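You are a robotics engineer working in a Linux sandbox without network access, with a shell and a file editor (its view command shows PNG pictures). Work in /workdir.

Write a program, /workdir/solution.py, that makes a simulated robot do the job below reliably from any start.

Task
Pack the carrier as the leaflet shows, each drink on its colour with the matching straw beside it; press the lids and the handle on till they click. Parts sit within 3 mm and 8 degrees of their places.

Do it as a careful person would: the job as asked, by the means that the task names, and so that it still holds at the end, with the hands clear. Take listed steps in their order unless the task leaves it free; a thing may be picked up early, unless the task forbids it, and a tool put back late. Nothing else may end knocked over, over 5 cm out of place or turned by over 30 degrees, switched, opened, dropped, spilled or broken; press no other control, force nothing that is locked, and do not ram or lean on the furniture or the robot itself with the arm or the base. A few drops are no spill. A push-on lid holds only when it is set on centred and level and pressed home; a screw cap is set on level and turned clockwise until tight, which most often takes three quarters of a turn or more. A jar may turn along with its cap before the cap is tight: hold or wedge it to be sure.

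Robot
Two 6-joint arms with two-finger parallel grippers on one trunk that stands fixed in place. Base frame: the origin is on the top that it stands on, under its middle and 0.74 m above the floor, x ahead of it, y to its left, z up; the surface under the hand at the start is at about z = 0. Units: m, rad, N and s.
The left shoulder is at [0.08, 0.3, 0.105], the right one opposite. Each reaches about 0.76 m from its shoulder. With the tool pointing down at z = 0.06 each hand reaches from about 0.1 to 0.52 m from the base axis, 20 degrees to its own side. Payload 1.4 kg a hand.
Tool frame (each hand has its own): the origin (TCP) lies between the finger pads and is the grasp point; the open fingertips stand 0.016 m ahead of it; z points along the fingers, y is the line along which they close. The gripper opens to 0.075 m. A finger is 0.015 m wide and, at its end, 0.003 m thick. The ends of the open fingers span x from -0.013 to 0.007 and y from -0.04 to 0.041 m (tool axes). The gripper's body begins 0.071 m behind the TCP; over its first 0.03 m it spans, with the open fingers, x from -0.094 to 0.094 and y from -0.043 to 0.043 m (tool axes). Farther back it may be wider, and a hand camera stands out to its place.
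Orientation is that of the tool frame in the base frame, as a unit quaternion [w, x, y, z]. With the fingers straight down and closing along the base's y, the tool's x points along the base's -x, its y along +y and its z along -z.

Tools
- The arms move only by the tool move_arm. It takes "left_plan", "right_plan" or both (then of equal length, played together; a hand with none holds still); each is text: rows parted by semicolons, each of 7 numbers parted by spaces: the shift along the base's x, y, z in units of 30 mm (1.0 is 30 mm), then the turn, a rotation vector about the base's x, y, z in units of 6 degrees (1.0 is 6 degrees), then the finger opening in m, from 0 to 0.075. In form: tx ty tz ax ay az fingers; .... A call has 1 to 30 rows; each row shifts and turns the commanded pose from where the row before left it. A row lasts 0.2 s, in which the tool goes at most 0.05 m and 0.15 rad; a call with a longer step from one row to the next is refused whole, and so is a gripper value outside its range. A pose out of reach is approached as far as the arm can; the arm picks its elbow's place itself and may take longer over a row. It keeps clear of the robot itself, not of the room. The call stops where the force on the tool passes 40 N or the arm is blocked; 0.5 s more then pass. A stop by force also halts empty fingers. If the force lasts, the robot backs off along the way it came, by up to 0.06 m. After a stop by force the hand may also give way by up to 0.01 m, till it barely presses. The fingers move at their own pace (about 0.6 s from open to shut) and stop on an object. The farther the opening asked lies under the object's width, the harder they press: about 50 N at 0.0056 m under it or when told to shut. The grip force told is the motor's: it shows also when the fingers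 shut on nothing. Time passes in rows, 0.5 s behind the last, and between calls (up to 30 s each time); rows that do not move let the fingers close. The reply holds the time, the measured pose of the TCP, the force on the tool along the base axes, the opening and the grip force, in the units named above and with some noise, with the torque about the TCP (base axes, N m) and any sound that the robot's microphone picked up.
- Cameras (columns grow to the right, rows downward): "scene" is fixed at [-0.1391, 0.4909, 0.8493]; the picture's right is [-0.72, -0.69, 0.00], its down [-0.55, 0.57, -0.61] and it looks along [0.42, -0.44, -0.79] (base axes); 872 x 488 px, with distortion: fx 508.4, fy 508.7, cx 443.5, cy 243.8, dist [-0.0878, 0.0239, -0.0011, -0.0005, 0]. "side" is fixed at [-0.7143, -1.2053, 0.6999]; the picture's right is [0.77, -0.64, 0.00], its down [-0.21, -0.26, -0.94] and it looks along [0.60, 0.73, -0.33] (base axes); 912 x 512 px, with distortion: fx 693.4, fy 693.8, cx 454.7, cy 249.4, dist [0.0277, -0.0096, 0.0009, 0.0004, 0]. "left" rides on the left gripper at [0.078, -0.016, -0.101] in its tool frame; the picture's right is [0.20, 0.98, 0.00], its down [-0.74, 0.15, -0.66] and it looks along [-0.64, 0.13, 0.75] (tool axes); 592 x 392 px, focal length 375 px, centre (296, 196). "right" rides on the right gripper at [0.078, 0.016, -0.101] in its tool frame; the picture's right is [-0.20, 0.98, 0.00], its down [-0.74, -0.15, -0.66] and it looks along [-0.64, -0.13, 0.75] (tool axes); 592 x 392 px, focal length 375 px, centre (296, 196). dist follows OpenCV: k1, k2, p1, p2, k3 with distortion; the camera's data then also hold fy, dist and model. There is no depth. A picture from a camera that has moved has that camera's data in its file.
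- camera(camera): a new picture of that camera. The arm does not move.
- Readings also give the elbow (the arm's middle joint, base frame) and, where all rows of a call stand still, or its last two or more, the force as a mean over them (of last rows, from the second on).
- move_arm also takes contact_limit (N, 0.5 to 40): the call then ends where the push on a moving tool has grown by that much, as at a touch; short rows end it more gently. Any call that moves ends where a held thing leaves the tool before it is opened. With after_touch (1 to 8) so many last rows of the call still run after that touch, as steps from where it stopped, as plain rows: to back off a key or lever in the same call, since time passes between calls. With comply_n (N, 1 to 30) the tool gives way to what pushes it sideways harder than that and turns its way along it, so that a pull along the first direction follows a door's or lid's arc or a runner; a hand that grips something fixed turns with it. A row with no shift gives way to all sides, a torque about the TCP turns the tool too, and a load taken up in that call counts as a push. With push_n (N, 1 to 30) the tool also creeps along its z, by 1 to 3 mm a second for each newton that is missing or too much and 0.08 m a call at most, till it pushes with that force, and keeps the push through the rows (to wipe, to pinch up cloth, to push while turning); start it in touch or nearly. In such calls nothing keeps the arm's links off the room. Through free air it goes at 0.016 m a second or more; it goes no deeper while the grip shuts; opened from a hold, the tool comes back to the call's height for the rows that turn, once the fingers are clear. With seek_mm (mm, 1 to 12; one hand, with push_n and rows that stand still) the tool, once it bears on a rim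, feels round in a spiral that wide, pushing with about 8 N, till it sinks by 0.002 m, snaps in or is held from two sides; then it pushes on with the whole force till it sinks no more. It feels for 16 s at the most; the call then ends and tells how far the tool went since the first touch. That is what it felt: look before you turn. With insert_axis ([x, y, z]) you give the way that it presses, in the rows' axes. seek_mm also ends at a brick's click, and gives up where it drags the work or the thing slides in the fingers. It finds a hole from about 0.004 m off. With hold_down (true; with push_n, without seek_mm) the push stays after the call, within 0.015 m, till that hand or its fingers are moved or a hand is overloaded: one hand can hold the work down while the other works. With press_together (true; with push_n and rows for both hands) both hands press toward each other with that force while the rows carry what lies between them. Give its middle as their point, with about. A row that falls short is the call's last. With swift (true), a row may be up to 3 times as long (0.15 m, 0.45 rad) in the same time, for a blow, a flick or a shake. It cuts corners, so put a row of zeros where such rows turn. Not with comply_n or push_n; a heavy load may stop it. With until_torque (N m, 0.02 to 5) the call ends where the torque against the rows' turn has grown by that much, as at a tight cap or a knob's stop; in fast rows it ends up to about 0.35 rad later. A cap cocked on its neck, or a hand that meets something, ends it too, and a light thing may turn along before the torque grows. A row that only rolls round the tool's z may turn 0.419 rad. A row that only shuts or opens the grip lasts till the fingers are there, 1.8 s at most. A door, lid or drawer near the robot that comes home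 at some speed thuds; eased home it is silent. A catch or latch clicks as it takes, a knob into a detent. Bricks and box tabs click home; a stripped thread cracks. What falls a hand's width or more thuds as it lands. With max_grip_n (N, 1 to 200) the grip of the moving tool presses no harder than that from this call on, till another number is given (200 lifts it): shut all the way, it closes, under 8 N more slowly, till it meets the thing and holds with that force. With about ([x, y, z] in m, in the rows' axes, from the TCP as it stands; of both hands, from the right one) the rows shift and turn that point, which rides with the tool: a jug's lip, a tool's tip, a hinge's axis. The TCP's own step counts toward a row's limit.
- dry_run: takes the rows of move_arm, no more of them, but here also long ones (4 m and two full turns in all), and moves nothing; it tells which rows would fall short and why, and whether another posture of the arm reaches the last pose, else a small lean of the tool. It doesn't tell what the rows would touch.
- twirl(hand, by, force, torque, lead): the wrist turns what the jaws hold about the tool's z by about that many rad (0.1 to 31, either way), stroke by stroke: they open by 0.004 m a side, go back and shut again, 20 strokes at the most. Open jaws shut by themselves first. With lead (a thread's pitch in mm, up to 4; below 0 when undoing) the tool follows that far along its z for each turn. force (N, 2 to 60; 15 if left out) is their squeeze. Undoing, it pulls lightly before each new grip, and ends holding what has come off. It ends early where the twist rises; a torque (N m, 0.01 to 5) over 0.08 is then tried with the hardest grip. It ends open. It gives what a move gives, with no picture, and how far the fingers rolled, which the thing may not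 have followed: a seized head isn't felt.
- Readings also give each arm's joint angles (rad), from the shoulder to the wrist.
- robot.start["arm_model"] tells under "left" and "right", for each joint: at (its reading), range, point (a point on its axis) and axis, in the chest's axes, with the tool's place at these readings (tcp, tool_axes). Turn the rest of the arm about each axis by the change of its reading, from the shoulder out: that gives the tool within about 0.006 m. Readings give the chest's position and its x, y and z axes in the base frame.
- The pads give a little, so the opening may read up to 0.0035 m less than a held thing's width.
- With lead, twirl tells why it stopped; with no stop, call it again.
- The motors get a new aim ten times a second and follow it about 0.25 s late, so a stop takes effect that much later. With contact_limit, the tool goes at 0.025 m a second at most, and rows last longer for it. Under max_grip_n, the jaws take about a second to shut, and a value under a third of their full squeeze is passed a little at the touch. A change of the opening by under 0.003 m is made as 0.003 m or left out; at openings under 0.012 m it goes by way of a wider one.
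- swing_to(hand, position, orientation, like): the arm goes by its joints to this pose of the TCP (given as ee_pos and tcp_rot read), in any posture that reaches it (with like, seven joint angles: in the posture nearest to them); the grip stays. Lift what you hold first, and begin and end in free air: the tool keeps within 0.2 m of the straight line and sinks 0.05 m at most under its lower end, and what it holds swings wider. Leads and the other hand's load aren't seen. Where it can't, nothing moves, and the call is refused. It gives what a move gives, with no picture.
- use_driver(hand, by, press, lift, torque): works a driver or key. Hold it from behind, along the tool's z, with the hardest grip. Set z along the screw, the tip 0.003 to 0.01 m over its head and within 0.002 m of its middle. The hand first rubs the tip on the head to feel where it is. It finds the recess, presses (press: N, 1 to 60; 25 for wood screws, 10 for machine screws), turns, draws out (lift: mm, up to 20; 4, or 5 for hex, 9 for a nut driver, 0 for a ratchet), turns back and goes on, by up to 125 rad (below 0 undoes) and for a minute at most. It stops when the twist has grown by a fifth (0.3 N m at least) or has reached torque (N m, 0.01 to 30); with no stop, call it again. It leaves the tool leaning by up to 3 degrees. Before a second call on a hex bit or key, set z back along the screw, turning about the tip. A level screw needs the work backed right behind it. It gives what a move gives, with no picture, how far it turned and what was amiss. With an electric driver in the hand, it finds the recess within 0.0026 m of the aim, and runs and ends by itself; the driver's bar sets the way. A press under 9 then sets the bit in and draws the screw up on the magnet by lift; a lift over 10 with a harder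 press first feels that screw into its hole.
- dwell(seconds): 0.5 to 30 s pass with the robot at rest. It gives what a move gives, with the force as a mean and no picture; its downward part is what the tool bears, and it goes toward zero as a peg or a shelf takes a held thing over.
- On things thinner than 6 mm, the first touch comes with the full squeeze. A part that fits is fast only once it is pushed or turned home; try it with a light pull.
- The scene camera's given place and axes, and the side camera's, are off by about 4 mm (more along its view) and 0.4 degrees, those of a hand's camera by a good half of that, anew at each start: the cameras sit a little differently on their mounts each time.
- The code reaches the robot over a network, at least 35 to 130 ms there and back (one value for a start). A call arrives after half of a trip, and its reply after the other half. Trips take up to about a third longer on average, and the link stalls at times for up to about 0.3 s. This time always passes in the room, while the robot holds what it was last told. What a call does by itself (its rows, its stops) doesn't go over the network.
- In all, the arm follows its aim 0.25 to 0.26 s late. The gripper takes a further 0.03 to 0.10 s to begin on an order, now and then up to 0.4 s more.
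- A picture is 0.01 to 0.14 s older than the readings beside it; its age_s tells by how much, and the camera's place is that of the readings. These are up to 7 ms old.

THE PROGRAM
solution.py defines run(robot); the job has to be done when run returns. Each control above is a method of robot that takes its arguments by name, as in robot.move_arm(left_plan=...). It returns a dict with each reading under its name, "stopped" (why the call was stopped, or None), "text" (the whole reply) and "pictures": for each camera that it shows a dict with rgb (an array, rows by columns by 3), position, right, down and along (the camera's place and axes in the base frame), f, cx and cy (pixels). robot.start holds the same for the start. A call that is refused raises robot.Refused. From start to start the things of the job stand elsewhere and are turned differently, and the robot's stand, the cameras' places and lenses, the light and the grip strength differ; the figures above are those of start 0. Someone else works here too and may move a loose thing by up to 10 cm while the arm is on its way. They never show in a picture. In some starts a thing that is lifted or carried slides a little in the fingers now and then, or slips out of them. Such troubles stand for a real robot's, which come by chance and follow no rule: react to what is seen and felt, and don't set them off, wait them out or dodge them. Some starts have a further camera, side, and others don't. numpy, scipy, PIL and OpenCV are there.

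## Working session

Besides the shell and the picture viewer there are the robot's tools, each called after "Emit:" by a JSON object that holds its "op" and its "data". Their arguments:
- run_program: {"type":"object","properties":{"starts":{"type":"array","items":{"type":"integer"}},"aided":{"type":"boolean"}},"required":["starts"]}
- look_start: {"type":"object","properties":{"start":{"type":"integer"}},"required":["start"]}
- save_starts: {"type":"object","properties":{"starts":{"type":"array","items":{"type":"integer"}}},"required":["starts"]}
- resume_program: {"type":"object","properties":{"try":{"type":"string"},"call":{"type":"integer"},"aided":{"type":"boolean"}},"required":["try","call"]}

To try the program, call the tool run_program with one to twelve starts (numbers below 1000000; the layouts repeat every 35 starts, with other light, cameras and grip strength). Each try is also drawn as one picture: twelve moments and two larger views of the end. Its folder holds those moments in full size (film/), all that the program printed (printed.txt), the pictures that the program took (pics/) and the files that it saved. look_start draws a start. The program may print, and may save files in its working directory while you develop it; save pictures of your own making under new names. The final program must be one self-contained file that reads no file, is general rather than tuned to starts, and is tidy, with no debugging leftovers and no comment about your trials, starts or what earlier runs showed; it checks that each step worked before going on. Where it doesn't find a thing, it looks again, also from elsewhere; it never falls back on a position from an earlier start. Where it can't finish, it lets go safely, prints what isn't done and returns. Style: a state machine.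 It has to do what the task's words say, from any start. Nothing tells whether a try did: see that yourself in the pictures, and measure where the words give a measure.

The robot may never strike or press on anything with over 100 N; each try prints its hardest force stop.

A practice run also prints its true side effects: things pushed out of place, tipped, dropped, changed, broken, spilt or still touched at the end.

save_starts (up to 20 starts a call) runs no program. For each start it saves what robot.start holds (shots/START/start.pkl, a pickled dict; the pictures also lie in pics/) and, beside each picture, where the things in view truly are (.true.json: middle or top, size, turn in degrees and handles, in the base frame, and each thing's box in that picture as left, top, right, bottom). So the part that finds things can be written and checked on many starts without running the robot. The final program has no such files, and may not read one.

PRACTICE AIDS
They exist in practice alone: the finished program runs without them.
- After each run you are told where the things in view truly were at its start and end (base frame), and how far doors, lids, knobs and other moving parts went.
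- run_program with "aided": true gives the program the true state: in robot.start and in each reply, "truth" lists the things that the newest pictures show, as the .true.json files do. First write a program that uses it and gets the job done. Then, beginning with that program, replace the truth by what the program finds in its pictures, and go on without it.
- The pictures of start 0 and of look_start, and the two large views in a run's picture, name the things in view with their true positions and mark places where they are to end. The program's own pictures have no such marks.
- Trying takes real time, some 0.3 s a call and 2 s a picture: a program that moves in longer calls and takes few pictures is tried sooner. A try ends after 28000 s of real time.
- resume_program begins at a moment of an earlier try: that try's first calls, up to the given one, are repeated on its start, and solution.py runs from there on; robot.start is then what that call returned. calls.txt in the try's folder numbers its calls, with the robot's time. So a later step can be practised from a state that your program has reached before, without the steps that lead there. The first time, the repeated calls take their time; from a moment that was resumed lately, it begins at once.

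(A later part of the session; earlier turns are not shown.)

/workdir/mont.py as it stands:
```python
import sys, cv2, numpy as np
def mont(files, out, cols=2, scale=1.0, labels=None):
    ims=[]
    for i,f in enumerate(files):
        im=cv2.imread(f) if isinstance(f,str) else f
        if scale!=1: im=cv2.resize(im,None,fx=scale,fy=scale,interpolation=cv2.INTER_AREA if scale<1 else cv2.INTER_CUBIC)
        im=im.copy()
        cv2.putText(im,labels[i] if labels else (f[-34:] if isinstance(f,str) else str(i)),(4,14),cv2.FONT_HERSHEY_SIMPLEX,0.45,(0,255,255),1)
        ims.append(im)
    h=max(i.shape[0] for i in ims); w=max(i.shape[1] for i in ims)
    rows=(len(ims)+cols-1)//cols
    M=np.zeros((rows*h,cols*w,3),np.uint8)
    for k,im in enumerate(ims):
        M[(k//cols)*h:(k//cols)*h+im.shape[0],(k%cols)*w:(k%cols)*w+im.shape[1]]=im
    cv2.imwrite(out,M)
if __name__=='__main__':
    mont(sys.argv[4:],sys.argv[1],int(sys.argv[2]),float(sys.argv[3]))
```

```bash
cd /workdir; ls -R runs/004_start2 | head -40; cut -c1-600 runs/004_start2/printed.txt | grep -v -e right_ -e chest | head -110; head -5 runs/004_start2/calls.txt
```

```text
runs/004_start2:
calls.txt
film
film.png
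pics
printed.txt
solution.py

runs/004_start2/film:
00_0s.png
01_6s.png
02_6s.png
03_12s.png
04_12s.png
05_17s.png
06_17s.png
07_23s.png
08_23s.png
09_28s.png
10_28s.png
11_28s.png

runs/004_start2/pics:
000_left.json
000_left.png
000_right.json
000_right.png
000_scene.json
000_scene.png
000_side.json
000_side.png
008_left.json
008_left.png
/workdir/runs/004_start2 ['.link', 'solution.py', 'printed.txt', 'pics'] 3.13.15 (main, Aug  5 2026, 12:25:43) [GCC 15.3.0]
['Refused', 'start']
time: 1.0
left_ee_pos: [0.4083, 0.2931, 0.1515]
left_tcp_rot: [0.026, 0.0, 1.0, -0.007]
left_wrist_force: [-7.1, 0.2, -4.8]
left_wrist_torque: [0.0, -0.32, 0.0]
left_opening: 0.0751
left_gripper_force: 0.0
left_joint angles: [0.012, 0.44, 0.0, 1.171, 1.477, 1.557, 0.012]
left_elbow: [0.193, 0.2982, 0.3439]
left hand out of reach, approached as far as the arm can: row 2 (row 2: joint 4 at its end (1 is at the shoulder); short by 0.016 m and 0.0 rad)
left joints allow a turn about the tool's z of: [2.094, -2.094]
head pan, tilt: [0.168, 1.044]
1.2011489868164062
time: 1.8
left_ee_pos: [0.4084, 0.293, 0.1507]
left_tcp_rot: [0.024, 0.0, 1.0, -0.007]
left_wrist_force: [-5.4, 0.7, -3.5]
left_mean force: [-6.33, 0.49, -4.02]
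left_wrist_torque: [-0.03, -0.29, -0.06]
left_opening: 0.0751
left_gripper_force: 0.0
left_joint angles: [0.012, 0.443, 0.0, 1.171, 1.478, 1.557, 0.012]
left_elbow: [0.193, 0.2982, 0.3439]
left joints allow a turn about the tool's z of: [2.094, -2.094]
head pan, tilt: [0.168, 1.044]
time: 2.5
left_ee_pos: [0.4084, 0.293, 0.1507]
left_tcp_rot: [0.024, 0.0, 1.0, -0.007]
left_wrist_force: [-7.4, 1.2, -4.1]
left_mean force: [-6.37, -0.12, -3.61]
left_wrist_torque: [-0.01, -0.27, -0.06]
left_opening: 0.0751
left_gripper_force: 0.0
left_joint angles: [0.012, 0.443, 0.0, 1.171, 1.478, 1.557, 0.012]
left_elbow: [0.193, 0.2982, 0.3439]
left joints allow a turn about the tool's z of: [2.094, -2.094]
head pan, tilt: [0.168, 1.044]
time: 4.1
left_ee_pos: [0.4085, 0.293, 0.1507]
left_tcp_rot: [0.024, 0.0, 1.0, -0.007]
left_wrist_force: [-6.9, 1.4, -3.5]
left_mean force: [-6.17, 0.17, -3.88]
left_wrist_torque: [-0.03, -0.31, -0.01]
left_opening: 0.0751
left_gripper_force: 0.2
left_joint angles: [0.012, 0.443, 0.0, 1.171, 1.478, 1.557, 0.012]
left_elbow: [0.193, 0.2982, 0.3439]
head pan, tilt: [0.168, 1.044]
{'stopped': None, 'text': 'left hand would fall short: row 1, 2 (row 1: joint 4 at its end (1 is at the shoulder); short by 0.08 m and 0.0 rad; no clear posture reaches the last pose from here)', 'left hand would fall short': 'row 1, 2 (row 1: joint 4 at its end (1 is at the shoulder); short by 0.08 m and 0.0 rad; no clear posture reaches the last pose from here)', 'truth': [{'name': 'cup carrier', 'centre': [0.342, 0.084, 0.022], 'size': [0.262, 0.172, 0.043], 'yaw': 171.0, 'tilt': 0, 'foot_top_z': [0.0, 0.043]}, {'name': 'jelly drink', 'centre': [0.245, 0.293, 0.046], 'size': [0.054, 0.054, 
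time: 6.2
left_ee_pos: [0.3642, 0.0925, 0.1472]
left_tcp_rot: [0.016, 0.008, 1.0, -0.025]
left_wrist_force: [-7.9, 4.5, -4.2]
left_wrist_torque: [-0.18, -0.25, -0.06]
left_opening: 0.0751
left_gripper_force: 0.0
left_joint angles: [0.529, 0.496, 0.0, 1.11, 1.482, 1.545, 0.513]
left_elbow: [0.1859, 0.2269, 0.3369]
left hand out of reach, approached as far as the arm can: row 7 (row 7: joint 4 at its end (1 is at the shoulder); short by 0.011 m and 0.0 rad)
left joints allow a turn about the tool's z of: [0.175, -1.571]
head pan, tilt: [0.168, 1.044]
taken
dict_keys(['stopped', 'text', 'taken', 'truth', 'pictures']) ['left']
[{'name': 'cup carrier', 'centre': [0.342, 0.084, 0.022], 'size': [0.262, 0.172, 0.043], 'yaw': 171.0, 'tilt': 0, 'foot_top_z': [0.0, 0.043]}, {'name': 'jelly drink', 'centre': [0.245, 0.293, 0.046], 'size': [0.054, 0.054, 0.085], 'yaw': -85.0, 'tilt': 0, 'foot_top_z': [0.003, 0.088]}, {'name': 'wide straw', 'centre': [0.47, -0.285, 0.078], 'size': [0.012, 0.012, 0.15], 'yaw': -90.0, 'tilt': 0, 'foot_top_z': [0.003, 0.153]}, {'name': 'jelly drink', 'centre': [0.321, 0.415, 0.046], 'size': [0.054, 0.054, 0.085], 'yaw': -85.0, 'tilt': 0, 'foot_top_z': [0.003, 0.088]}, {'name': 'wide straw', 'cen
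7.0 [0.3644, 0.0915, 0.1482] [0.018, 0.004, 1.0, -0.025] [-5.3, 3.9, -3.6] [0.529, 0.496, 0.0, 1.105, 1.484, 1.545, 0.522]
7.8 [0.3647, 0.0919, 0.1482] [0.018, 0.003, 1.0, -0.025] [-6.3, 2.5, -3.6] [0.527, 0.496, 0.0, 1.105, 1.484, 1.545, 0.522]
8.5 [0.3647, 0.0917, 0.1484] [0.018, 0.003, 1.0, -0.025] [-3.9, 2.5, -3.3] [0.529, 0.496, 0.0, 1.105, 1.484, 1.545, 0.522]
9.3 [0.3648, 0.092, 0.1484] [0.018, 0.003, 1.0, -0.025] [-2.0, 1.7, -2.4] [0.527, 0.496, 0.0, 1.105, 1.484, 1.545, 0.522]
10.1 [0.3651, 0.0924, 0.1485] [0.018, 0.003, 1.0, -0.025] [-1.5, -0.2, -1.5] [0.527, 0.496, 0.0, 1.105, 1.484, 1.545, 0.522]
10.9 [0.3655, 0.093, 0.1483] [0.018, 0.002, 1.0, -0.025] [-2.3, 0.2, -1.8] [0.525, 0.496, 0.0, 1.105, 1.484, 1.545, 0.522]
11.6 [0.3655, 0.093, 0.1483] [0.018, 0.002, 1.0, -0.025] [-3.0, 0.2, -2.2] [0.525, 0.496, 0.0, 1.105, 1.484, 1.545, 0.522]
12.4 [0.3655, 0.0929, 0.1483] [0.018, 0.002, 1.0, -0.025] [-2.2, 1.0, -2.4] [0.525, 0.496, 0.0, 1.105, 1.484, 1.545, 0.522]
13.3 [0.3653, 0.0924, 0.1481] [0.018, 0.002, 1.0, -0.025] [-6.1, 2.4, -4.3] [0.527, 0.496, 0.0, 1.105, 1.484, 1.545, 0.522]
14.1 [0.3651, 0.092, 0.1481] [0.018, 0.003, 1.0, -0.025] [-6.2, 3.0, -4.6] [0.527, 0.496, 0.0, 1.105, 1.484, 1.545, 0.522]
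14.8 [0.365, 0.0919, 0.1484] [0.018, 0.003, 0.999, -0.026] [-2.8, 1.6, -1.6] [0.527, 0.496, 0.0, 1.103, 1.484, 1.545, 0.524]
15.6 [0.365, 0.0919, 0.1484] [0.018, 0.003, 0.999, -0.026] [-3.1, 1.9, -1.9] [0.527, 0.497, 0.0, 1.103, 1.484, 1.545, 0.524]
16.4 [0.365, 0.0917, 0.1484] [0.018, 0.002, 0.999, -0.026] [-2.2, 0.9, -1.1] [0.527, 0.497, 0.0, 1.103, 1.484, 1.545, 0.524]
17.1 [0.3647, 0.0912, 0.1484] [0.018, 0.002, 1.0, -0.025] [-3.6, 3.4, -2.7] [0.531, 0.497, 0.0, 1.103, 1.484, 1.545, 0.527]
17.9 [0.3646, 0.091, 0.1484] [0.018, 0.002, 0.999, -0.026] [-2.7, 2.1, -2.3] [0.531, 0.497, 0.0, 1.103, 1.484, 1.545, 0.529]
18.7 [0.3646, 0.0909, 0.1484] [0.018, 0.002, 0.999, -0.026] [-0.9, 1.5, -0.8] [0.531, 0.497, 0.0, 1.103, 1.484, 1.545, 0.529]
19.5 [0.3644, 0.0904, 0.1484] [0.018, 0.001, 0.999, -0.026] [1.8, -0.9, 1.5] [0.531, 0.497, 0.0, 1.103, 1.484, 1.545, 0.531]
20.2 [0.3631, 0.0916, 0.146] [0.015, 0.0, 1.0, -0.024] [2.6, -0.6, 1.1] [0.531, 0.497, 0.0, 1.112, 1.484, 1.545, 0.531]
21.0 [0.363, 0.0915, 0.1459] [0.015, 0.0, 1.0, -0.024] [2.1, -0.7, 1.6] [0.531, 0.497, 0.0, 1.112, 1.484, 1.545, 0.531]
21.8 [0.3622, 0.0918, 0.1448] [0.012, 0.0, 1.0, -0.022] [1.4, -1.2, 1.3] [0.531, 0.497, 0.0, 1.117, 1.484, 1.545, 0.531]
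22.6 [0.3619, 0.0921, 0.1443] [0.011, 0.0, 1.0, -0.022] [2.6, -0.8, 1.2] [0.531, 0.497, 0.0, 1.121, 1.482, 1.545, 0.531]
23.3 [0.3619, 0.0925, 0.1445] [0.011, 0.0, 1.0, -0.021] [-0.1, 1.0, -1.3] [0.531, 0.497, 0.0, 1.121, 1.484, 1.545, 0.531]
24.1 [0.3618, 0.0924, 0.1444] [0.011, 0.0, 1.0, -0.021] [-3.1, 1.7, -2.2] [0.531, 0.497, 0.0, 1.121, 1.484, 1.545, 0.531]
24.9 [0.3617, 0.0924, 0.1444] [0.011, 0.0, 1.0, -0.021] [-3.5, 3.5, -2.1] [0.531, 0.497, 0.0, 1.121, 1.484, 1.545, 0.531]
25.6 [0.3617, 0.0924, 0.1445] [0.011, 0.0, 1.0, -0.021] [-5.1, 4.2, -4.3] [0.531, 0.497, 0.0, 1.121, 1.484, 1.545, 0.531]
26.4 [0.3626, 0.0917, 0.1456] [0.013, 0.0, 1.0, -0.023] [-6.1, 3.7, -5.0] [0.531, 0.497, 0.0, 1.115, 1.484, 1.546, 0.531]
27.2 [0.363, 0.0916, 0.1462] [0.015, 0.001, 1.0, -0.023] [-5.1, 3.9, -3.8] [0.531, 0.497, 0.0, 1.112, 1.484, 1.546, 0.531]
28.0 [0.3631, 0.0916, 0.1463] [0.015, 0.0, 1.0, -0.024] [-4.7, 3.0, -3.6] [0.531, 0.497, 0.0, 1.112, 1.484, 1.546, 0.531]
32.69849705696106
1 1.0 s move_arm
2 1.8 s move_arm
3 2.5 s move_arm
4 4.1 s dwell
5 4.2 s dry_run
```

```bash
cd /workdir; cat > kin.py <<'E'
import numpy as np
from scipy.spatial.transform import Rotation as Rot
def rv(v): return Rot.from_rotvec(v).as_matrix()
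def logR(R): return Rot.from_matrix(R).as_rotvec()
def quatR(q): return Rot.from_quat([q[1],q[2],q[3],q[0]]).as_matrix()
def T_(R,p):
    T=np.eye(4);T[:3,:3]=R;T[:3,3]=p;return T
J6=[0,1,3,4,5,6]
class Kin:
    def __init__(s,m,chest):
        s.at=np.array(m['at'])[J6]; s.rng=np.array(m['range'])[J6]
        s.pt=np.array(m['point'])[J6]+chest; a=np.array(m['axis'])[J6]; s.ax=a/np.linalg.norm(a,axis=1)[:,None]
        u,_,v=np.linalg.svd(np.array(m['tool_axes']).T)
        s.T0=T_(u@v,np.array(m['tcp'])+chest)
    def fk(s,q,jac=False):
        T=np.eye(4);A=[];P=[]
        for i in range(6):
            A.append(T[:3,:3]@s.ax[i]);P.append(T[:3,:3]@s.pt[i]+T[:3,3])
            R=rv(s.ax[i]*(q[i]-s.at[i]));T=T@T_(R,s.pt[i]-R@s.pt[i])
        T=T@s.T0
        if jac:
            A=np.array(A);P=np.array(P)
            return T,np.vstack([np.cross(A,T[:3,3]-P).T,A.T]),P
        return T
    def ik(s,T,q0,it=50):
        q=np.array(q0,float)
        for _ in range(it):
            F,J,_p=s.fk(q,True)
            e=np.r_[T[:3,3]-F[:3,3],logR(T[:3,:3]@F[:3,:3].T)]
            if np.abs(e).max()<1e-6:break
            d=np.linalg.solve(J.T@J+1e-5*np.eye(6),J.T@e)
            q=np.clip(q+d*min(1,0.4/np.abs(d).max()),s.rng[:,0],s.rng[:,1])
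        return q,np.abs(e).max()
E
python3 - <<'E'
import pickle,numpy as np
from kin import *
np.set_printoptions(precision=4,suppress=True,linewidth=200)
for n in (2,0,5,17):
  s=pickle.load(open(f'shots/{n}/start.pkl','rb'))
  for h in('left','right'):
    k=Kin(s['arm_model'][h],np.array([0,0,.105]))
    T,J,P=k.fk(np.array([0,0,np.pi/2,0,np.pi/2,0]),True)
    print(n,h,T[:3,3],T[:3,:3].ravel(),P.ravel())
s=pickle.load(open(f'shots/2/start.pkl','rb'))
k=Kin(s['arm_model']['left'],np.array([0,0,.105]))
print(k.fk([0.531, 0.497, 1.112, 1.484, 1.546, 0.531]), quatR([0.015, 0.0, 1.0, -0.024]),[0.3631, 0.0916, 0.1463])
print(k.fk([0.012, 0.44, 1.171, 1.477, 1.557, 0.012]), [0.4083, 0.2931, 0.1515])
for n in (2,0,5,17):
  s=pickle.load(open(f'shots/{n}/start.pkl','rb'))
  for h in('left','right'):
    k=Kin(s['arm_model'][h],np.array([0,0,.105]))
    p=s['pictures'][h]; C=T_(np.array([p['right'],p['down'],p['along']]).T,p['position'])
    X=np.linalg.inv(k.T0)@C
    print(n,h,X[:3,3],X[:3,:3].T.ravel(),p['f'],p['cx'],p['cy'])
E
```

```text
2 left [0.5652 0.3    0.385 ] [-0.0001  0.      1.      0.      1.     -0.     -1.      0.     -0.0001] [0.06   0.3    0.0641 0.08   0.3    0.105  0.08   0.2999 0.3691 0.325  0.3    0.429  0.399  0.3    0.4685 0.4343 0.3    0.429 ]
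2 right [ 0.5652 -0.3001  0.385 ] [-0.     -0.      1.     -0.0001  1.      0.     -1.     -0.0001 -0.    ] [ 0.06   -0.3     0.0641  0.08   -0.3     0.105   0.08   -0.2999  0.369   0.325  -0.3     0.429   0.3989 -0.3     0.4685  0.4342 -0.3001  0.429 ]
0 left [0.5654 0.3    0.3851] [-0.0001  0.      1.     -0.      1.     -0.     -1.     -0.     -0.0001] [0.06   0.3    0.0641 0.08   0.3    0.105  0.08   0.2999 0.369  0.325  0.3    0.4291 0.399  0.3    0.4686 0.4343 0.3    0.4291]
0 right [ 0.5653 -0.3     0.3852] [ 0.0002 -0.      1.      0.      1.      0.     -1.      0.      0.0002] [ 0.06   -0.3     0.0641  0.08   -0.3     0.105   0.0799 -0.2999  0.369   0.3249 -0.2999  0.4291  0.399  -0.3     0.4686  0.4342 -0.3     0.4291]
5 left [0.5653 0.3    0.3849] [-0.0001  0.0001  1.      0.0001  1.     -0.0001 -1.      0.0001 -0.0001] [0.06   0.3    0.0641 0.08   0.2999 0.105  0.08   0.3    0.369  0.325  0.2999 0.4289 0.399  0.3    0.4684 0.4342 0.3    0.4289]
5 right [ 0.5652 -0.3     0.3851] [-0. -0.  1.  0.  1.  0. -1.  0. -0.] [ 0.06   -0.3     0.0641  0.08   -0.3     0.105   0.0799 -0.3     0.3691  0.3249 -0.2999  0.429   0.3989 -0.3     0.4686  0.4343 -0.3     0.429 ]
17 left [0.5652 0.3    0.385 ] [ 0.0001  0.      1.      0.0001  1.     -0.     -1.      0.0001  0.0001] [0.06   0.3    0.0641 0.08   0.3    0.105  0.0799 0.3    0.3691 0.3249 0.3    0.429  0.3989 0.3    0.4686 0.4341 0.3    0.4291]
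17 right [ 0.5653 -0.3001  0.385 ] [ 0.      0.0001  1.     -0.      1.     -0.0001 -1.     -0.      0.    ] [ 0.06   -0.3     0.0641  0.08   -0.3     0.105   0.0799 -0.3     0.3691  0.3251 -0.3     0.4291  0.399  -0.3     0.4685  0.4344 -0.3     0.429 ]
[[-0.9996  0.0013  0.0293  0.3629]
 [ 0.      0.9989 -0.0459  0.0916]
 [-0.0293 -0.0459 -0.9985  0.1464]
 [ 0.      0.      0.      1.    ]] [[-0.9996  0.0007  0.03  ]
 [-0.0007  0.9988 -0.048 ]
 [-0.03   -0.048  -0.9984]] [0.3631, 0.0916, 0.1463]
[[-0.9986  0.0008  0.0533  0.4085]
 [ 0.0001  0.9999 -0.0144  0.293 ]
 [-0.0533 -0.0144 -0.9985  0.1517]
 [ 0.      0.      0.      1.    ]] [0.4083, 0.2931, 0.1515]
2 left [ 0.0781 -0.0168 -0.101 ] [ 0.2019  0.9794  0.0007 -0.7389  0.1527 -0.6563 -0.6428  0.132   0.7545] 374.8 296.0 196.0
2 right [ 0.0792  0.0164 -0.101 ] [-0.2037  0.979   0.0009 -0.7386 -0.153  -0.6565 -0.6427 -0.1343  0.7543] 374.8 296.0 196.0
0 left [ 0.0783 -0.0171 -0.1011] [ 0.2041  0.9789 -0.0013 -0.7395  0.1533 -0.6556 -0.6414  0.1347  0.7552] 374.8 296.0 196.0
0 right [ 0.0791  0.0165 -0.1008] [-0.202   0.9794 -0.0006 -0.7397 -0.1529 -0.6553 -0.6419 -0.132   0.7553] 374.8 296.0 196.0
5 left [ 0.0784 -0.0167 -0.101 ] [ 0.2034  0.9791  0.0001 -0.7385  0.1534 -0.6566 -0.6428  0.1334  0.7543] 374.8 296.0 196.0
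5 right [ 0.0791  0.0168 -0.1008] [-0.2027  0.9792 -0.0001 -0.7389 -0.153  -0.6562 -0.6427 -0.1329  0.7545] 374.8 296.0 196.0
17 left [ 0.0778 -0.0157 -0.1011] [ 0.2024  0.9793  0.0009 -0.7379  0.1532 -0.6572 -0.6438  0.1323  0.7537] 374.8 296.0 196.0
17 right [ 0.0773  0.016  -0.1006] [-0.2035  0.9791  0.0001 -0.7377 -0.1533 -0.6575 -0.6437 -0.134   0.7534] 374.8 296.0 196.0
```

View /workdir/runs/004_start2/pics/008_left.png

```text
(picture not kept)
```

```bash
cd /workdir; cat > explib.py <<'E'
import pickle,time
DOWN=np.array([[-1.,0,0],[0,1,0],[0,0,-1]])
def orient(az,lean,roll):
    return rv([0,0,np.radians(az)])@rv([0,-np.radians(lean),0])@DOWN@rv([0,0,np.radians(roll)])
class Ex:
    def __init__(s,robot):
        s.robot=robot;st=robot.start;s.log=[];s.r=st
        s.k={h:Kin(st['arm_model'][h],np.array([0,0,.105])) for h in('left','right')}
        s.qc={h:np.array(st[h+'_joint angles'])[J6] for h in s.k}
        s.Tc={h:T_(quatR(st[h+'_tcp_rot']),st[h+'_ee_pos']) for h in s.k}
        s.g={h:0.075 for h in s.k}
        s.rec('start',st)
    def rec(s,tag,r,**kw):
        d={k:v for k,v in r.items() if k!='pictures'}
        d['pictures']={c:{a:b for a,b in p.items()} for c,p in r.get('pictures',{}).items()}
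        d.update(tag=tag,qc={h:v.copy() for h,v in s.qc.items()},Tc={h:v.copy() for h,v in s.Tc.items()},**kw)
        s.log.append(d)
    def save(s): pickle.dump(s.log,open('log.pkl','wb'))
    def row(s,h,T):
        d=(T[:3,3]-s.Tc[h][:3,3])/0.03;a=np.degrees(logR(T[:3,:3]@s.Tc[h][:3,:3].T))/6
        s.Tc[h]=T.copy()
        return ' '.join('%.5f'%v for v in np.r_[d,a,s.g[h]])
    def send(s,h,rows,tag='',**kw):
        for i in range(0,len(rows),30):
            r=s.robot.move_arm(**{h+'_plan':';'.join(rows[i:i+30])},**kw)
            s.r=r;s.rec(tag,r,hand=h)
            ex=[l for l in r['text'].split('\n') if not l.split(':')[0].replace('left_','').replace('right_','') in('time','ee_pos','tcp_rot','wrist_force','mean force','wrist_torque','opening','gripper_force','joint angles','elbow','head pan, tilt','chest position','chest axes') and 'joints allow' not in l]
            if ex or r['stopped']: print(tag,r['time'],r['stopped'],ex)
        return r
    def goq(s,h,q,tag='',dp=0.035,da=0.12,**kw):
        q=np.array(q,float);q0=s.qc[h]
        Ts=[s.k[h].fk(q0+(q-q0)*t) for t in np.linspace(0,1,9)]
        L=max(np.linalg.norm(b[:3,3]-a[:3,3]) for a,b in zip(Ts,Ts[1:]))*8;A=max(np.linalg.norm(logR(b[:3,:3]@a[:3,:3].T)) for a,b in zip(Ts,Ts[1:]))*8
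        n=int(max(L/dp,A/da))+1
        rows=[s.row(h,s.k[h].fk(q0+(q-q0)*(i+1)/n)) for i in range(n)]
        s.qc[h]=q
        return s.send(h,rows,tag,**kw)
    def pose(s,h,p,lean,roll):
        b=s.k[h].pt[0];az=np.degrees(np.arctan2(p[1]-b[1],p[0]-b[0]))
        return T_(orient(az,lean,roll),p)
    def go(s,h,p,lean=0,roll=0,tag='',**kw):
        q,e=s.k[h].ik(s.pose(h,p,lean,roll),s.qc[h])
        if e>1e-4: print('no ik',h,p,lean,roll,e);return None
        return s.goq(h,q,tag,**kw)
    def line(s,h,T,tag='',dp=0.02,da=0.1,extra=0,**kw):
        T0=s.Tc[h].copy();d=T[:3,3]-T0[:3,3];a=logR(T[:3,:3]@T0[:3,:3].T)
        n=int(max(np.linalg.norm(d)/dp,np.linalg.norm(a)/da))+1
        rows=[s.row(h,T_(rv(a*(i+1)/n)@T0[:3,:3],T0[:3,3]+d*(i+1)/n)) for i in range(n)]
        rows+=[s.row(h,T) for _ in range(extra)]
        s.qc[h]=s.k[h].ik(T,s.qc[h])[0]
        return s.send(h,rows,tag,**kw)
    def shift(s,h,d,**kw):
        T=s.Tc[h].copy();T[:3,3]+=d;return s.line(h,T,**kw)
    def grip(s,h,g,tag='',**kw):
        s.g[h]=g;return s.send(h,[s.row(h,s.Tc[h])],tag,**kw)
    def pic(s,c,tag=''):
        r=s.robot.camera(camera=c);s.rec(tag,r,cam=c,last={k:v for k,v in s.r.items() if k not in('pictures','truth')});return r
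E
cat > e1.py <<'E'
def run(robot):
    x=Ex(robot);h='left'
    th=robot.start['truth'];c=np.array([t for t in th if t['name']=='cup carrier'][0]['centre'])
    x.go(h,[0.39,0.29,0.17],15,0)
    x.go(h,[0.34,0.1,0.15],10,0)
    q0=x.qc[h].copy()
    for a in list(np.arange(1,9))+list(np.arange(7,-9,-1))+list(np.arange(-7,9))+[7,6,5,4,3,2,1,0]:
        x.goq(h,q0+a*np.array([.005,.005,.005,.01,.01,.01]),tag='hyst')
    x.pic('scene')
    for p,lean,roll in [((0,0,.16),3,0),((-.08,0,.17),3,0),((-.12,0,.12),-10,0),((-.04,0,.12),-15,0),((0.02,0,.09),-15,0),((-.05,0,.09),-15,0),((-.1,0,.08),-10,0),((-.05,0.03,.15),0,50),((0,.03,.15),0,100),((0.06,.02,.12),0,100),((0,0,.09),0,110),((-.07,0,.09),0,100),((-.07,0,.09),0,0),((-.07,0,.09),0,-100),((0,0,.09),0,-100),((0.05,-.02,.12),0,-100),((-.02,-.03,.15),0,-60),((-.05,0,.2),20,0),((-.1,0,.12),20,0),((0.05,0.02,.2),35,0),((0.05,0.02,.27),45,0)]:
        if x.go(h,np.r_[c[:2],0]+p,lean,roll) is not None: x.pic(h,'car')
    x.pic('scene');x.pic('side')
    x.save()
E
cat kin.py explib.py e1.py > solution.py
```

```text
(no output)
```

Emit:
{"op": "run_program", "data": {"starts": [2,37,5], "aided": true}}

```text
start 2: the program ran to its end; ended at 72 s after 89 calls; force stops 0; side effects: none; picture: runs/005_start2/film.png
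truly, at the start (base frame, m): cup carrier middle [0.342, 0.084, 0.022], turned 171.0 degrees; jelly drink middle [0.245, 0.293, 0.046], turned -85.0 degrees; wide straw middle [0.47, -0.285, 0.078], turned -90.0 degrees; jelly drink middle [0.321, 0.415, 0.046], turned -85.0 degrees; wide straw middle [0.47, -0.195, 0.078], turned -90.0 degrees; jelly drink middle [0.33, 0.3, 0.046], turned -85.0 degrees; wide straw middle [0.47, -0.33, 0.078], turned -90.0 degrees; jelly drink middle [0.236, 0.408, 0.046], turned -85.0 degrees; wide straw middle [0.47, -0.24, 0.078], turned -90.0 degrees; tall ice pack middle [0.416, 0.422, 0.038], turned -85.0 degrees; syrup bottle middle [0.425, 0.308, 0.039], turned -85.0 degrees; drink lid middle [0.265, -0.207, 0.014], turned -90.0 degrees; drink lid middle [0.265, -0.295, 0.014], turned -90.0 degrees; drink lid middle [0.36, -0.207, 0.014], turned -90.0 degrees; drink lid middle [0.36, -0.295, 0.014], turned -90.0 degrees; carrier handle middle [0.38, -0.38, 0.074], turned -90.0 degrees
truly, at the end (base frame, m): cup carrier middle [0.342, 0.084, 0.022], turned 171.0 degrees; jelly drink middle [0.245, 0.293, 0.046], turned -85.0 degrees; wide straw middle [0.47, -0.285, 0.078], turned -90.0 degrees; jelly drink middle [0.321, 0.415, 0.046], turned -85.0 degrees; wide straw middle [0.47, -0.195, 0.078], turned -90.0 degrees; jelly drink middle [0.33, 0.3, 0.046], turned -85.0 degrees; wide straw middle [0.47, -0.33, 0.078], turned -90.0 degrees; jelly drink middle [0.236, 0.408, 0.046], turned -85.0 degrees; wide straw middle [0.47, -0.24, 0.078], turned -90.0 degrees; tall ice pack middle [0.416, 0.422, 0.038], turned -85.0 degrees; syrup bottle middle [0.425, 0.308, 0.039], turned -85.0 degrees; drink lid middle [0.265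, -0.207, 0.014], turned -90.0 degrees; drink lid middle [0.265, -0.295, 0.014], turned -90.0 degrees; drink lid middle [0.36, -0.207, 0.014], turned -90.0 degrees; drink lid middle [0.36, -0.295, 0.014], turned -90.0 degrees; carrier handle middle [0.38, -0.38, 0.074], turned -90.0 degrees
no ik left [0.302 0.084 0.12 ] -15 0 0.12732206289336007
no ik left [0.362 0.084 0.09 ] -15 0 0.25030104902674055
no ik left [0.292 0.084 0.09 ] -15 0 0.007223889148739748

start 37: the program ran to its end; ended at 72 s after 89 calls; force stops 0; side effects: none; picture: runs/005_start37/film.png
truly, at the start (base frame, m): cup carrier middle [0.342, 0.084, 0.022], turned 171.0 degrees; jelly drink middle [0.245, 0.293, 0.046], turned -85.0 degrees; wide straw middle [0.47, -0.285, 0.078], turned -90.0 degrees; jelly drink middle [0.321, 0.415, 0.046], turned -85.0 degrees; wide straw middle [0.47, -0.195, 0.078], turned -90.0 degrees; jelly drink middle [0.33, 0.3, 0.046], turned -85.0 degrees; wide straw middle [0.47, -0.33, 0.078], turned -90.0 degrees; jelly drink middle [0.236, 0.408, 0.046], turned -85.0 degrees; wide straw middle [0.47, -0.24, 0.078], turned -90.0 degrees; tall ice pack middle [0.416, 0.422, 0.038], turned -85.0 degrees; syrup bottle middle [0.425, 0.308, 0.039], turned -85.0 degrees; drink lid middle [0.265, -0.207, 0.014], turned -90.0 degrees; drink lid middle [0.265, -0.295, 0.014], turned -90.0 degrees; drink lid middle [0.36, -0.207, 0.014], turned -90.0 degrees; drink lid middle [0.36, -0.295, 0.014], turned -90.0 degrees; carrier handle middle [0.38, -0.38, 0.074], turned -90.0 degrees
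truly, at the end (base frame, m): cup carrier middle [0.342, 0.084, 0.022], turned 171.0 degrees; jelly drink middle [0.245, 0.293, 0.046], turned -85.0 degrees; wide straw middle [0.47, -0.285, 0.078], turned -90.0 degrees; jelly drink middle [0.321, 0.415, 0.046], turned -85.0 degrees; wide straw middle [0.47, -0.195, 0.078], turned -90.0 degrees; jelly drink middle [0.33, 0.3, 0.046], turned -85.0 degrees; wide straw middle [0.47, -0.33, 0.078], turned -90.0 degrees; jelly drink middle [0.236, 0.408, 0.046], turned -85.0 degrees; wide straw middle [0.47, -0.24, 0.078], turned -90.0 degrees; tall ice pack middle [0.416, 0.422, 0.038], turned -85.0 degrees; syrup bottle middle [0.425, 0.308, 0.039], turned -85.0 degrees; drink lid middle [0.265, -0.207, 0.014], turned -90.0 degrees; drink lid middle [0.265, -0.295, 0.014], turned -90.0 degrees; drink lid middle [0.36, -0.207, 0.014], turned -90.0 degrees; drink lid middle [0.36, -0.295, 0.014], turned -90.0 degrees; carrier handle middle [0.38, -0.38, 0.074], turned -90.0 degrees
no ik left [0.302 0.084 0.12 ] -15 0 0.1273225456338755
no ik left [0.362 0.084 0.09 ] -15 0 0.2501971271905264
no ik left [0.292 0.084 0.09 ] -15 0 0.007217013098723904

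start 5: the program ran to its end; ended at 77 s after 91 calls; force stops 0; side effects: none; picture: runs/005_start5/film.png
truly, at the start (base frame, m): cup carrier middle [0.352, 0.197, 0.022], turned -176.0 degrees; jelly drink middle [0.231, 0.453, 0.046], turned -89.0 degrees; wide straw middle [0.47, -0.085, 0.078], turned -90.0 degrees; jelly drink middle [0.314, 0.569, 0.046], turned -89.0 degrees; wide straw middle [0.47, 0.005, 0.078], turned -90.0 degrees; jelly drink middle [0.316, 0.454, 0.046], turned -89.0 degrees; wide straw middle [0.47, -0.13, 0.078], turned -90.0 degrees; jelly drink middle [0.229, 0.568, 0.046], turned -89.0 degrees; wide straw middle [0.47, -0.04, 0.078], turned -90.0 degrees; tall ice pack middle [0.409, 0.571, 0.038], turned -89.0 degrees; syrup bottle middle [0.411, 0.456, 0.039], turned -89.0 degrees; drink lid middle [0.265, -0.007, 0.014], turned -90.0 degrees; drink lid middle [0.265, -0.095, 0.014], turned -90.0 degrees; drink lid middle [0.36, -0.007, 0.014], turned -90.0 degrees; drink lid middle [0.36, -0.095, 0.014], turned -90.0 degrees; carrier handle middle [0.38, -0.18, 0.074], turned -90.0 degrees
truly, at the end (base frame, m): cup carrier middle [0.352, 0.197, 0.022], turned -176.0 degrees; jelly drink middle [0.231, 0.453, 0.046], turned -89.0 degrees; wide straw middle [0.47, -0.085, 0.078], turned -90.0 degrees; jelly drink middle [0.314, 0.569, 0.046], turned -89.0 degrees; wide straw middle [0.47, 0.005, 0.078], turned -90.0 degrees; jelly drink middle [0.316, 0.454, 0.046], turned -89.0 degrees; wide straw middle [0.47, -0.13, 0.078], turned -90.0 degrees; jelly drink middle [0.229, 0.568, 0.046], turned -89.0 degrees; wide straw middle [0.47, -0.04, 0.078], turned -90.0 degrees; tall ice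 pack middle [0.409, 0.571, 0.038], turned -89.0 degrees; syrup bottle middle [0.411, 0.456, 0.039], turned -89.0 degrees; drink lid middle [0.265, -0.007, 0.014], turned -90.0 degrees; drink lid middle [0.265, -0.095, 0.014], turned -90.0 degrees; drink lid middle [0.36, -0.007, 0.014], turned -90.0 degrees; drink lid middle [0.36, -0.095, 0.014], turned -90.0 degrees; carrier handle middle [0.38, -0.18, 0.074], turned -90.0 degrees
no ik left [0.312 0.197 0.12 ] -15 0 0.028500197947663206
no ik left [0.372 0.197 0.09 ] -15 0 0.04142817174952265
```

```bash
cd /workdir; ls -l --time-style=full-iso runs/*/solution.py runs/*/film.png
```

```text
-rw-r--r-- 1 agent agent 1475950 1970-01-01 00:00:00.000000000 +0000 runs/004_start2/film.png
-rw-r--r-- 1 agent agent    1599 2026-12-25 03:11:55.137260257 +0000 runs/004_start2/solution.py
-rw-r--r-- 1 agent agent 1738474 1970-01-01 00:00:00.000000000 +0000 runs/005_start2/film.png
-rw-r--r-- 1 agent agent    5663 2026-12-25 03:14:52.271754943 +0000 runs/005_start2/solution.py
-rw-r--r-- 1 agent agent 1666828 1970-01-01 00:00:00.000000000 +0000 runs/005_start37/film.png
-rw-r--r-- 1 agent agent    5663 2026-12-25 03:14:53.280613365 +0000 runs/005_start37/solution.py
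-rw-r--r-- 1 agent agent 1688230 1970-01-01 00:00:00.000000000 +0000 runs/005_start5/film.png
-rw-r--r-- 1 agent agent    5663 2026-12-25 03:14:52.715471080 +0000 runs/005_start5/solution.py
```

```bash
cd /workdir; python3 -c "import matplotlib; print(matplotlib.__version__)"; cat > an1.py <<'E'
import pickle,numpy as np,sys
from kin import *
np.set_printoptions(precision=3,suppress=True,linewidth=220)
L=pickle.load(open(sys.argv[1]+'/log.pkl','rb'));h='left'
k=Kin(L[0]['arm_model'][h],np.array([0,0,.105]))
for d in L:
    if 'time' not in d: continue
    q=np.array(d[h+'_joint angles'])[J6];T,J,_=k.fk(q,True)
    tau=J.T@np.r_[d[h+'_wrist_force'],d[h+'_wrist_torque']]
    print(d['tag'],np.round((d['qc'][h]-q)*1000).astype(int),np.round(tau,2),np.round((d['Tc'][h][:3,3]-d[h+'_ee_pos'])*1000,1))
E
python3 an1.py runs/005_start2; python3 mont.py view/m1.png 3 1 $(ls runs/005_start2/pics/0[5-9]*_left.png | head -12)
```

```text
start [0 0 0 0 0 0] [-0.17 -0.08 -0.08 -0.03  0.07  0.01] [0. 0. 0.]
 [ -5  -8   5 -11   9 -14] [-0.22 -0.55 -1.51 -1.02  0.05  0.02] [1.3 3.4 1.1]
 [ -5  14 -16   9  11 -12] [-0.08  0.75  1.91  1.31  0.04 -0.  ] [ 3.9  2.5 -0. ]
hyst [ -5  17 -11  14  15  -4] [ 0.38  0.28  1.03  0.8  -0.25  0.02] [ 2.1  3.7 -2.8]
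hyst [-2 20 -6 12 11  6] [ 0.07 -0.05  0.86  0.84 -0.12 -0.01] [ 0.7  1.8 -4.6]
hyst [ 3 18 -1 10 13  6] [-0.09  0.12  0.59  0.46  0.02 -0.08] [-0.6  1.4 -5.4]
hyst [ 5 15  4  6 12  7] [-0.35 -0.09  0.41  0.47  0.12 -0.09] [-1.3  1.2 -5. ]
hyst [ 4 18  9  9 15  8] [ 0.1  -0.64 -0.25  0.24 -0.06 -0.05] [-2.5  2.3 -7. ]
hyst [ 1 19  8 10 13  6] [-0.56 -0.75 -0.52  0.06  0.26 -0.14] [-2.3  3.6 -7.7]
hyst [ 6 17 13  6 18  9] [-0.42 -0.69 -0.34  0.2   0.2  -0.12] [-2.7  3.1 -7.8]
hyst [ 9 17 13  9 16 12] [-0.18 -0.79 -0.44  0.15  0.07 -0.07] [-4.   2.6 -7.7]
hyst [ 2 10  8 -1  2  0] [ 0.08 -0.23 -0.4  -0.22 -0.   -0.06] [-1.3  0.9 -5.2]
hyst [ 1  5  3 -9 -6 -6] [-0.4   0.05  0.63  0.56  0.2  -0.04] [ 0.9 -1.9 -2.7]
hyst [ -3   2  -2 -14 -14  -8] [ 0.4   0.03  0.38  0.37 -0.17  0.08] [ 2.2 -3.3 -0.5]
hyst [ -6  -3  -7 -12 -12 -11] [ 0.21 -0.12 -0.3  -0.17 -0.05  0.05] [ 3.5 -2.   2.2]
hyst [ -6  -8 -12  -9 -13  -8] [ 0.28  0.58  0.73  0.28 -0.12  0.1 ] [ 3.4 -2.8  4.7]
hyst [ -4 -11 -17  -9 -15  -8] [-0.09  0.53  0.65  0.23  0.11  0.05] [ 3.8 -4.   7.4]
hyst [ -3 -16 -17 -10 -14  -7] [ 0.66  1.13  1.01  0.17 -0.26  0.11] [ 3.7 -3.8  9.4]
hyst [ -7 -21 -11 -15 -14 -10] [ 0.12  0.89  0.81  0.15 -0.03  0.03] [ 4.3 -2.5  9.4]
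hyst [ -6 -17 -14  -9 -13 -12] [ 0.48  0.46  0.1  -0.23 -0.14  0.07] [ 3.6 -1.9  9.2]
hyst [ -8 -22 -16 -16 -15 -13] [ 0.27  1.04  0.84  0.09 -0.09  0.1 ] [ 5.5 -2.9 11.1]
hyst [ -8 -20 -19 -14 -12 -13] [ 0.51  0.83  0.34 -0.28 -0.18  0.09] [ 5.4 -2.7 11.8]
hyst [ -6 -15 -24 -10 -14 -14] [ 0.31  0.93  0.78  0.12 -0.12  0.12] [ 5.3 -3.2 11.4]
hyst [ -7 -16 -26 -11 -11 -10] [ 0.42  1.04  0.81  0.09 -0.16  0.09] [ 6.3 -2.8 12.6]
hyst [ -9 -15 -29  -5 -14 -13] [ 0.26  0.95  0.78  0.11 -0.05  0.04] [ 5.7 -2.5 13.2]
hyst [ -1 -14 -32  -5 -12  -7] [ 0.29  0.65  0.37 -0.07 -0.11  0.07] [ 4.8 -4.2 14.1]
hyst [ -6 -14 -28  -2 -15  -8] [ 0.02  0.41 -0.12 -0.38  0.06  0.06] [ 4.4 -2.6 13.2]
hyst [ -3  -9 -23  11  -3   3] [ 0.19  0.37 -0.15 -0.43 -0.08  0.02] [ 1.3 -0.4  9.1]
hyst [  0  -4 -18  12   7  10] [-0.15  0.76  0.61 -0.    0.08 -0.07] [0.2 0.4 6. ]
hyst [  2   1 -13  17  11  11] [ 0.15  0.68  1.09  0.6  -0.09 -0.03] [-1.1  1.1  2.9]
hyst [ 5  6 -8 13 11  7] [-0.28  0.14  0.42  0.29  0.1  -0.07] [-1.4  0.5  0.3]
hyst [ 8 11 -3 18 16 10] [-0.7  -0.57 -0.49 -0.1   0.3  -0.14] [-3.   1.  -2.8]
hyst [ 4 14  2 12 13 11] [ 0.01 -0.04  0.17  0.16 -0.   -0.09] [-2.4  1.3 -5.1]
hyst [ 4 19  5 15  9  6] [-0.06 -0.64 -0.71 -0.27  0.02 -0.1 ] [-3.5  2.2 -7.8]
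hyst [ 7 22  3 15 16 10] [-0.59 -0.89 -0.72 -0.1   0.26 -0.13] [-2.6  1.6 -7.4]
hyst [ 9 22  3 16 15 13] [-0.19 -0.42 -0.1   0.21  0.08 -0.12] [-3.4  1.3 -7.8]
hyst [ 7 19  8 15 15 15] [-0.   -0.81 -0.73 -0.14 -0.02 -0.05] [-4.   2.3 -7.4]
hyst [ 7 22  2 15 14  9] [-0.12 -0.56 -0.39 -0.01  0.03 -0.05] [-3.   1.8 -7.2]
hyst [10 16  7  9 18 12] [-0.26 -0.38  0.44  0.71  0.1  -0.09] [-2.8  1.1 -6.5]
hyst [10 20 12  9 15 12] [-0.06 -0.63 -0.55 -0.09  0.02 -0.05] [-4.2  1.6 -8.4]
hyst [ 8 19  8 10 15 13] [-0.1  -0.43 -0.3   0.06  0.02 -0.06] [-3.3  1.8 -7.8]
hyst [ 6 23  3 11 14 12] [-0.12 -0.72 -0.68 -0.12  0.03 -0.03] [-2.7  1.5 -7.1]
hyst [ 7 19  8 11 12 14] [-0.55 -0.51 -0.61 -0.22  0.23 -0.09] [-3.6  1.5 -6.8]
hyst [ 4 12  3 -1  2  2] [ 0.28 -0.26 -0.09  0.12 -0.14  0.06] [-1.1 -0.7 -4.1]
hyst [ 1  7 -2 -9 -6 -6] [0.02 0.22 0.47 0.32 0.01 0.03] [ 1.1 -2.7 -2. ]
hyst [ -3   2  -7 -16 -11  -8] [0.07 0.83 1.41 0.73 0.02 0.07] [ 3.7 -3.9  0.4]
hyst [ -4  -1 -12 -15  -9  -9] [ 0.27  0.51  1.3   0.88 -0.15  0.1 ] [ 4.7 -3.5  3. ]
hyst [ -7  -6 -10 -13 -10 -12] [ 0.23  0.79  1.26  0.67 -0.1   0.08] [ 4.6 -2.2  4.2]
hyst [ -7 -11 -15 -12 -15 -11] [ 0.34  0.83  1.09  0.48 -0.14  0.07] [ 5.  -2.8  6.9]
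hyst [ -9 -16 -20  -7 -14 -13] [ 0.41  0.73  0.44 -0.07 -0.17  0.1 ] [ 4.8 -2.3  9.6]
hyst [ -5 -19 -16 -10 -14 -10] [ 0.12  1.03  0.93  0.17 -0.04  0.09] [ 3.7 -3.  10.5]
 [  1  18 -26  45  -7  -3] [ 0.21  1.25  2.29  1.43 -0.    0.03] [-5.3  1.9  0.7]
 [  9 -14  15 -16  -5  -3] [-0.22 -0.4  -1.22 -0.82  0.14 -0.  ] [-2.6 -2.4 -0.1]
 [  9  10  22 -10   4  -2] [-0.13 -0.36 -0.29  0.06  0.02  0.05] [-3.2  1.  -7. ]
 [  0  13  17 -25   2   0] [ 0.15 -0.41 -0.3   0.18 -0.18  0.09] [ 0.6 -0.4 -8.2]
 [ -1 -21 -11  11  -5 -32] [ 0.27  0.59  0.48 -0.12 -0.23  0.06] [-0.   0.8  8.8]
 [ -5   3 -26  12  -7 -35] [ 0.15  0.96  1.44  0.6  -0.26  0.16] [ 3.2 -2.   5.1]
 [ -7  12 -22  -3  -9 -13] [-0.18  1.38  2.28  1.39 -0.21  0.29] [ 5.5 -2.6  0.3]
 [ -2 -21  11 -26  -5 -29] [ 0.31 -0.44 -1.42 -0.98  0.02 -0.14] [ 3.1 -3.4  4.5]
 [  4 -15   5 -11  -3  22] [ 0.2  -0.29 -1.29 -0.91  0.08 -0.22] [-0.8 -1.4  2.9]
 [ -4  14 -20  15  -3  33] [ 0.11  0.67  1.76  1.04 -0.01 -0.04] [ 0.5 -1.4  1.1]
 [ -4 -15   9  -6  -5  31] [-0.15 -0.47 -2.02 -1.41 -0.07  0.23] [ 0.4 -0.2  2.1]
 [ -6  27 -35  19  -9   8] [ 0.41  0.98  2.34  1.46  0.08 -0.28] [ 5.1 -2.1  0.6]
 [ -7  26 -29  46  -9  10] [ 0.44  0.86  1.76  1.24  0.06 -0.27] [-3.1  2.8 -2.6]
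 [  6 -22 -12  30  -5 -28] [-0.03  0.45  0.09 -0.36  0.06  0.04] [-7.   2.3 11. ]
 [  6 -17  17 -21 -12 -26] [-0.43 -0.89 -1.81 -1.04  0.26  0.03] [-1.3 -2.2  0.6]
 [ 19 -18  16 -46  -7   2] [-0.03 -0.12 -1.01 -0.76  0.07  0.07] [-0.4 -9.4  1.8]
 [  9  12  -7 -10  -7  19] [-0.23  0.87  1.87  1.28  0.18 -0.04] [ 1.  -7.2 -0.5]
 [ 11 -17  -5  13  -3  14] [ 0.23  1.1   1.16  0.42 -0.04 -0.03] [-6.9 -2.7  5.7]Traceback (most recent call last):
  File "<string>", line 1, in <module>
    import matplotlib; print(matplotlib.__version__)
    ^^^^^^^^^^^^^^^^^
ModuleNotFoundError: No module named 'matplotlib'
```

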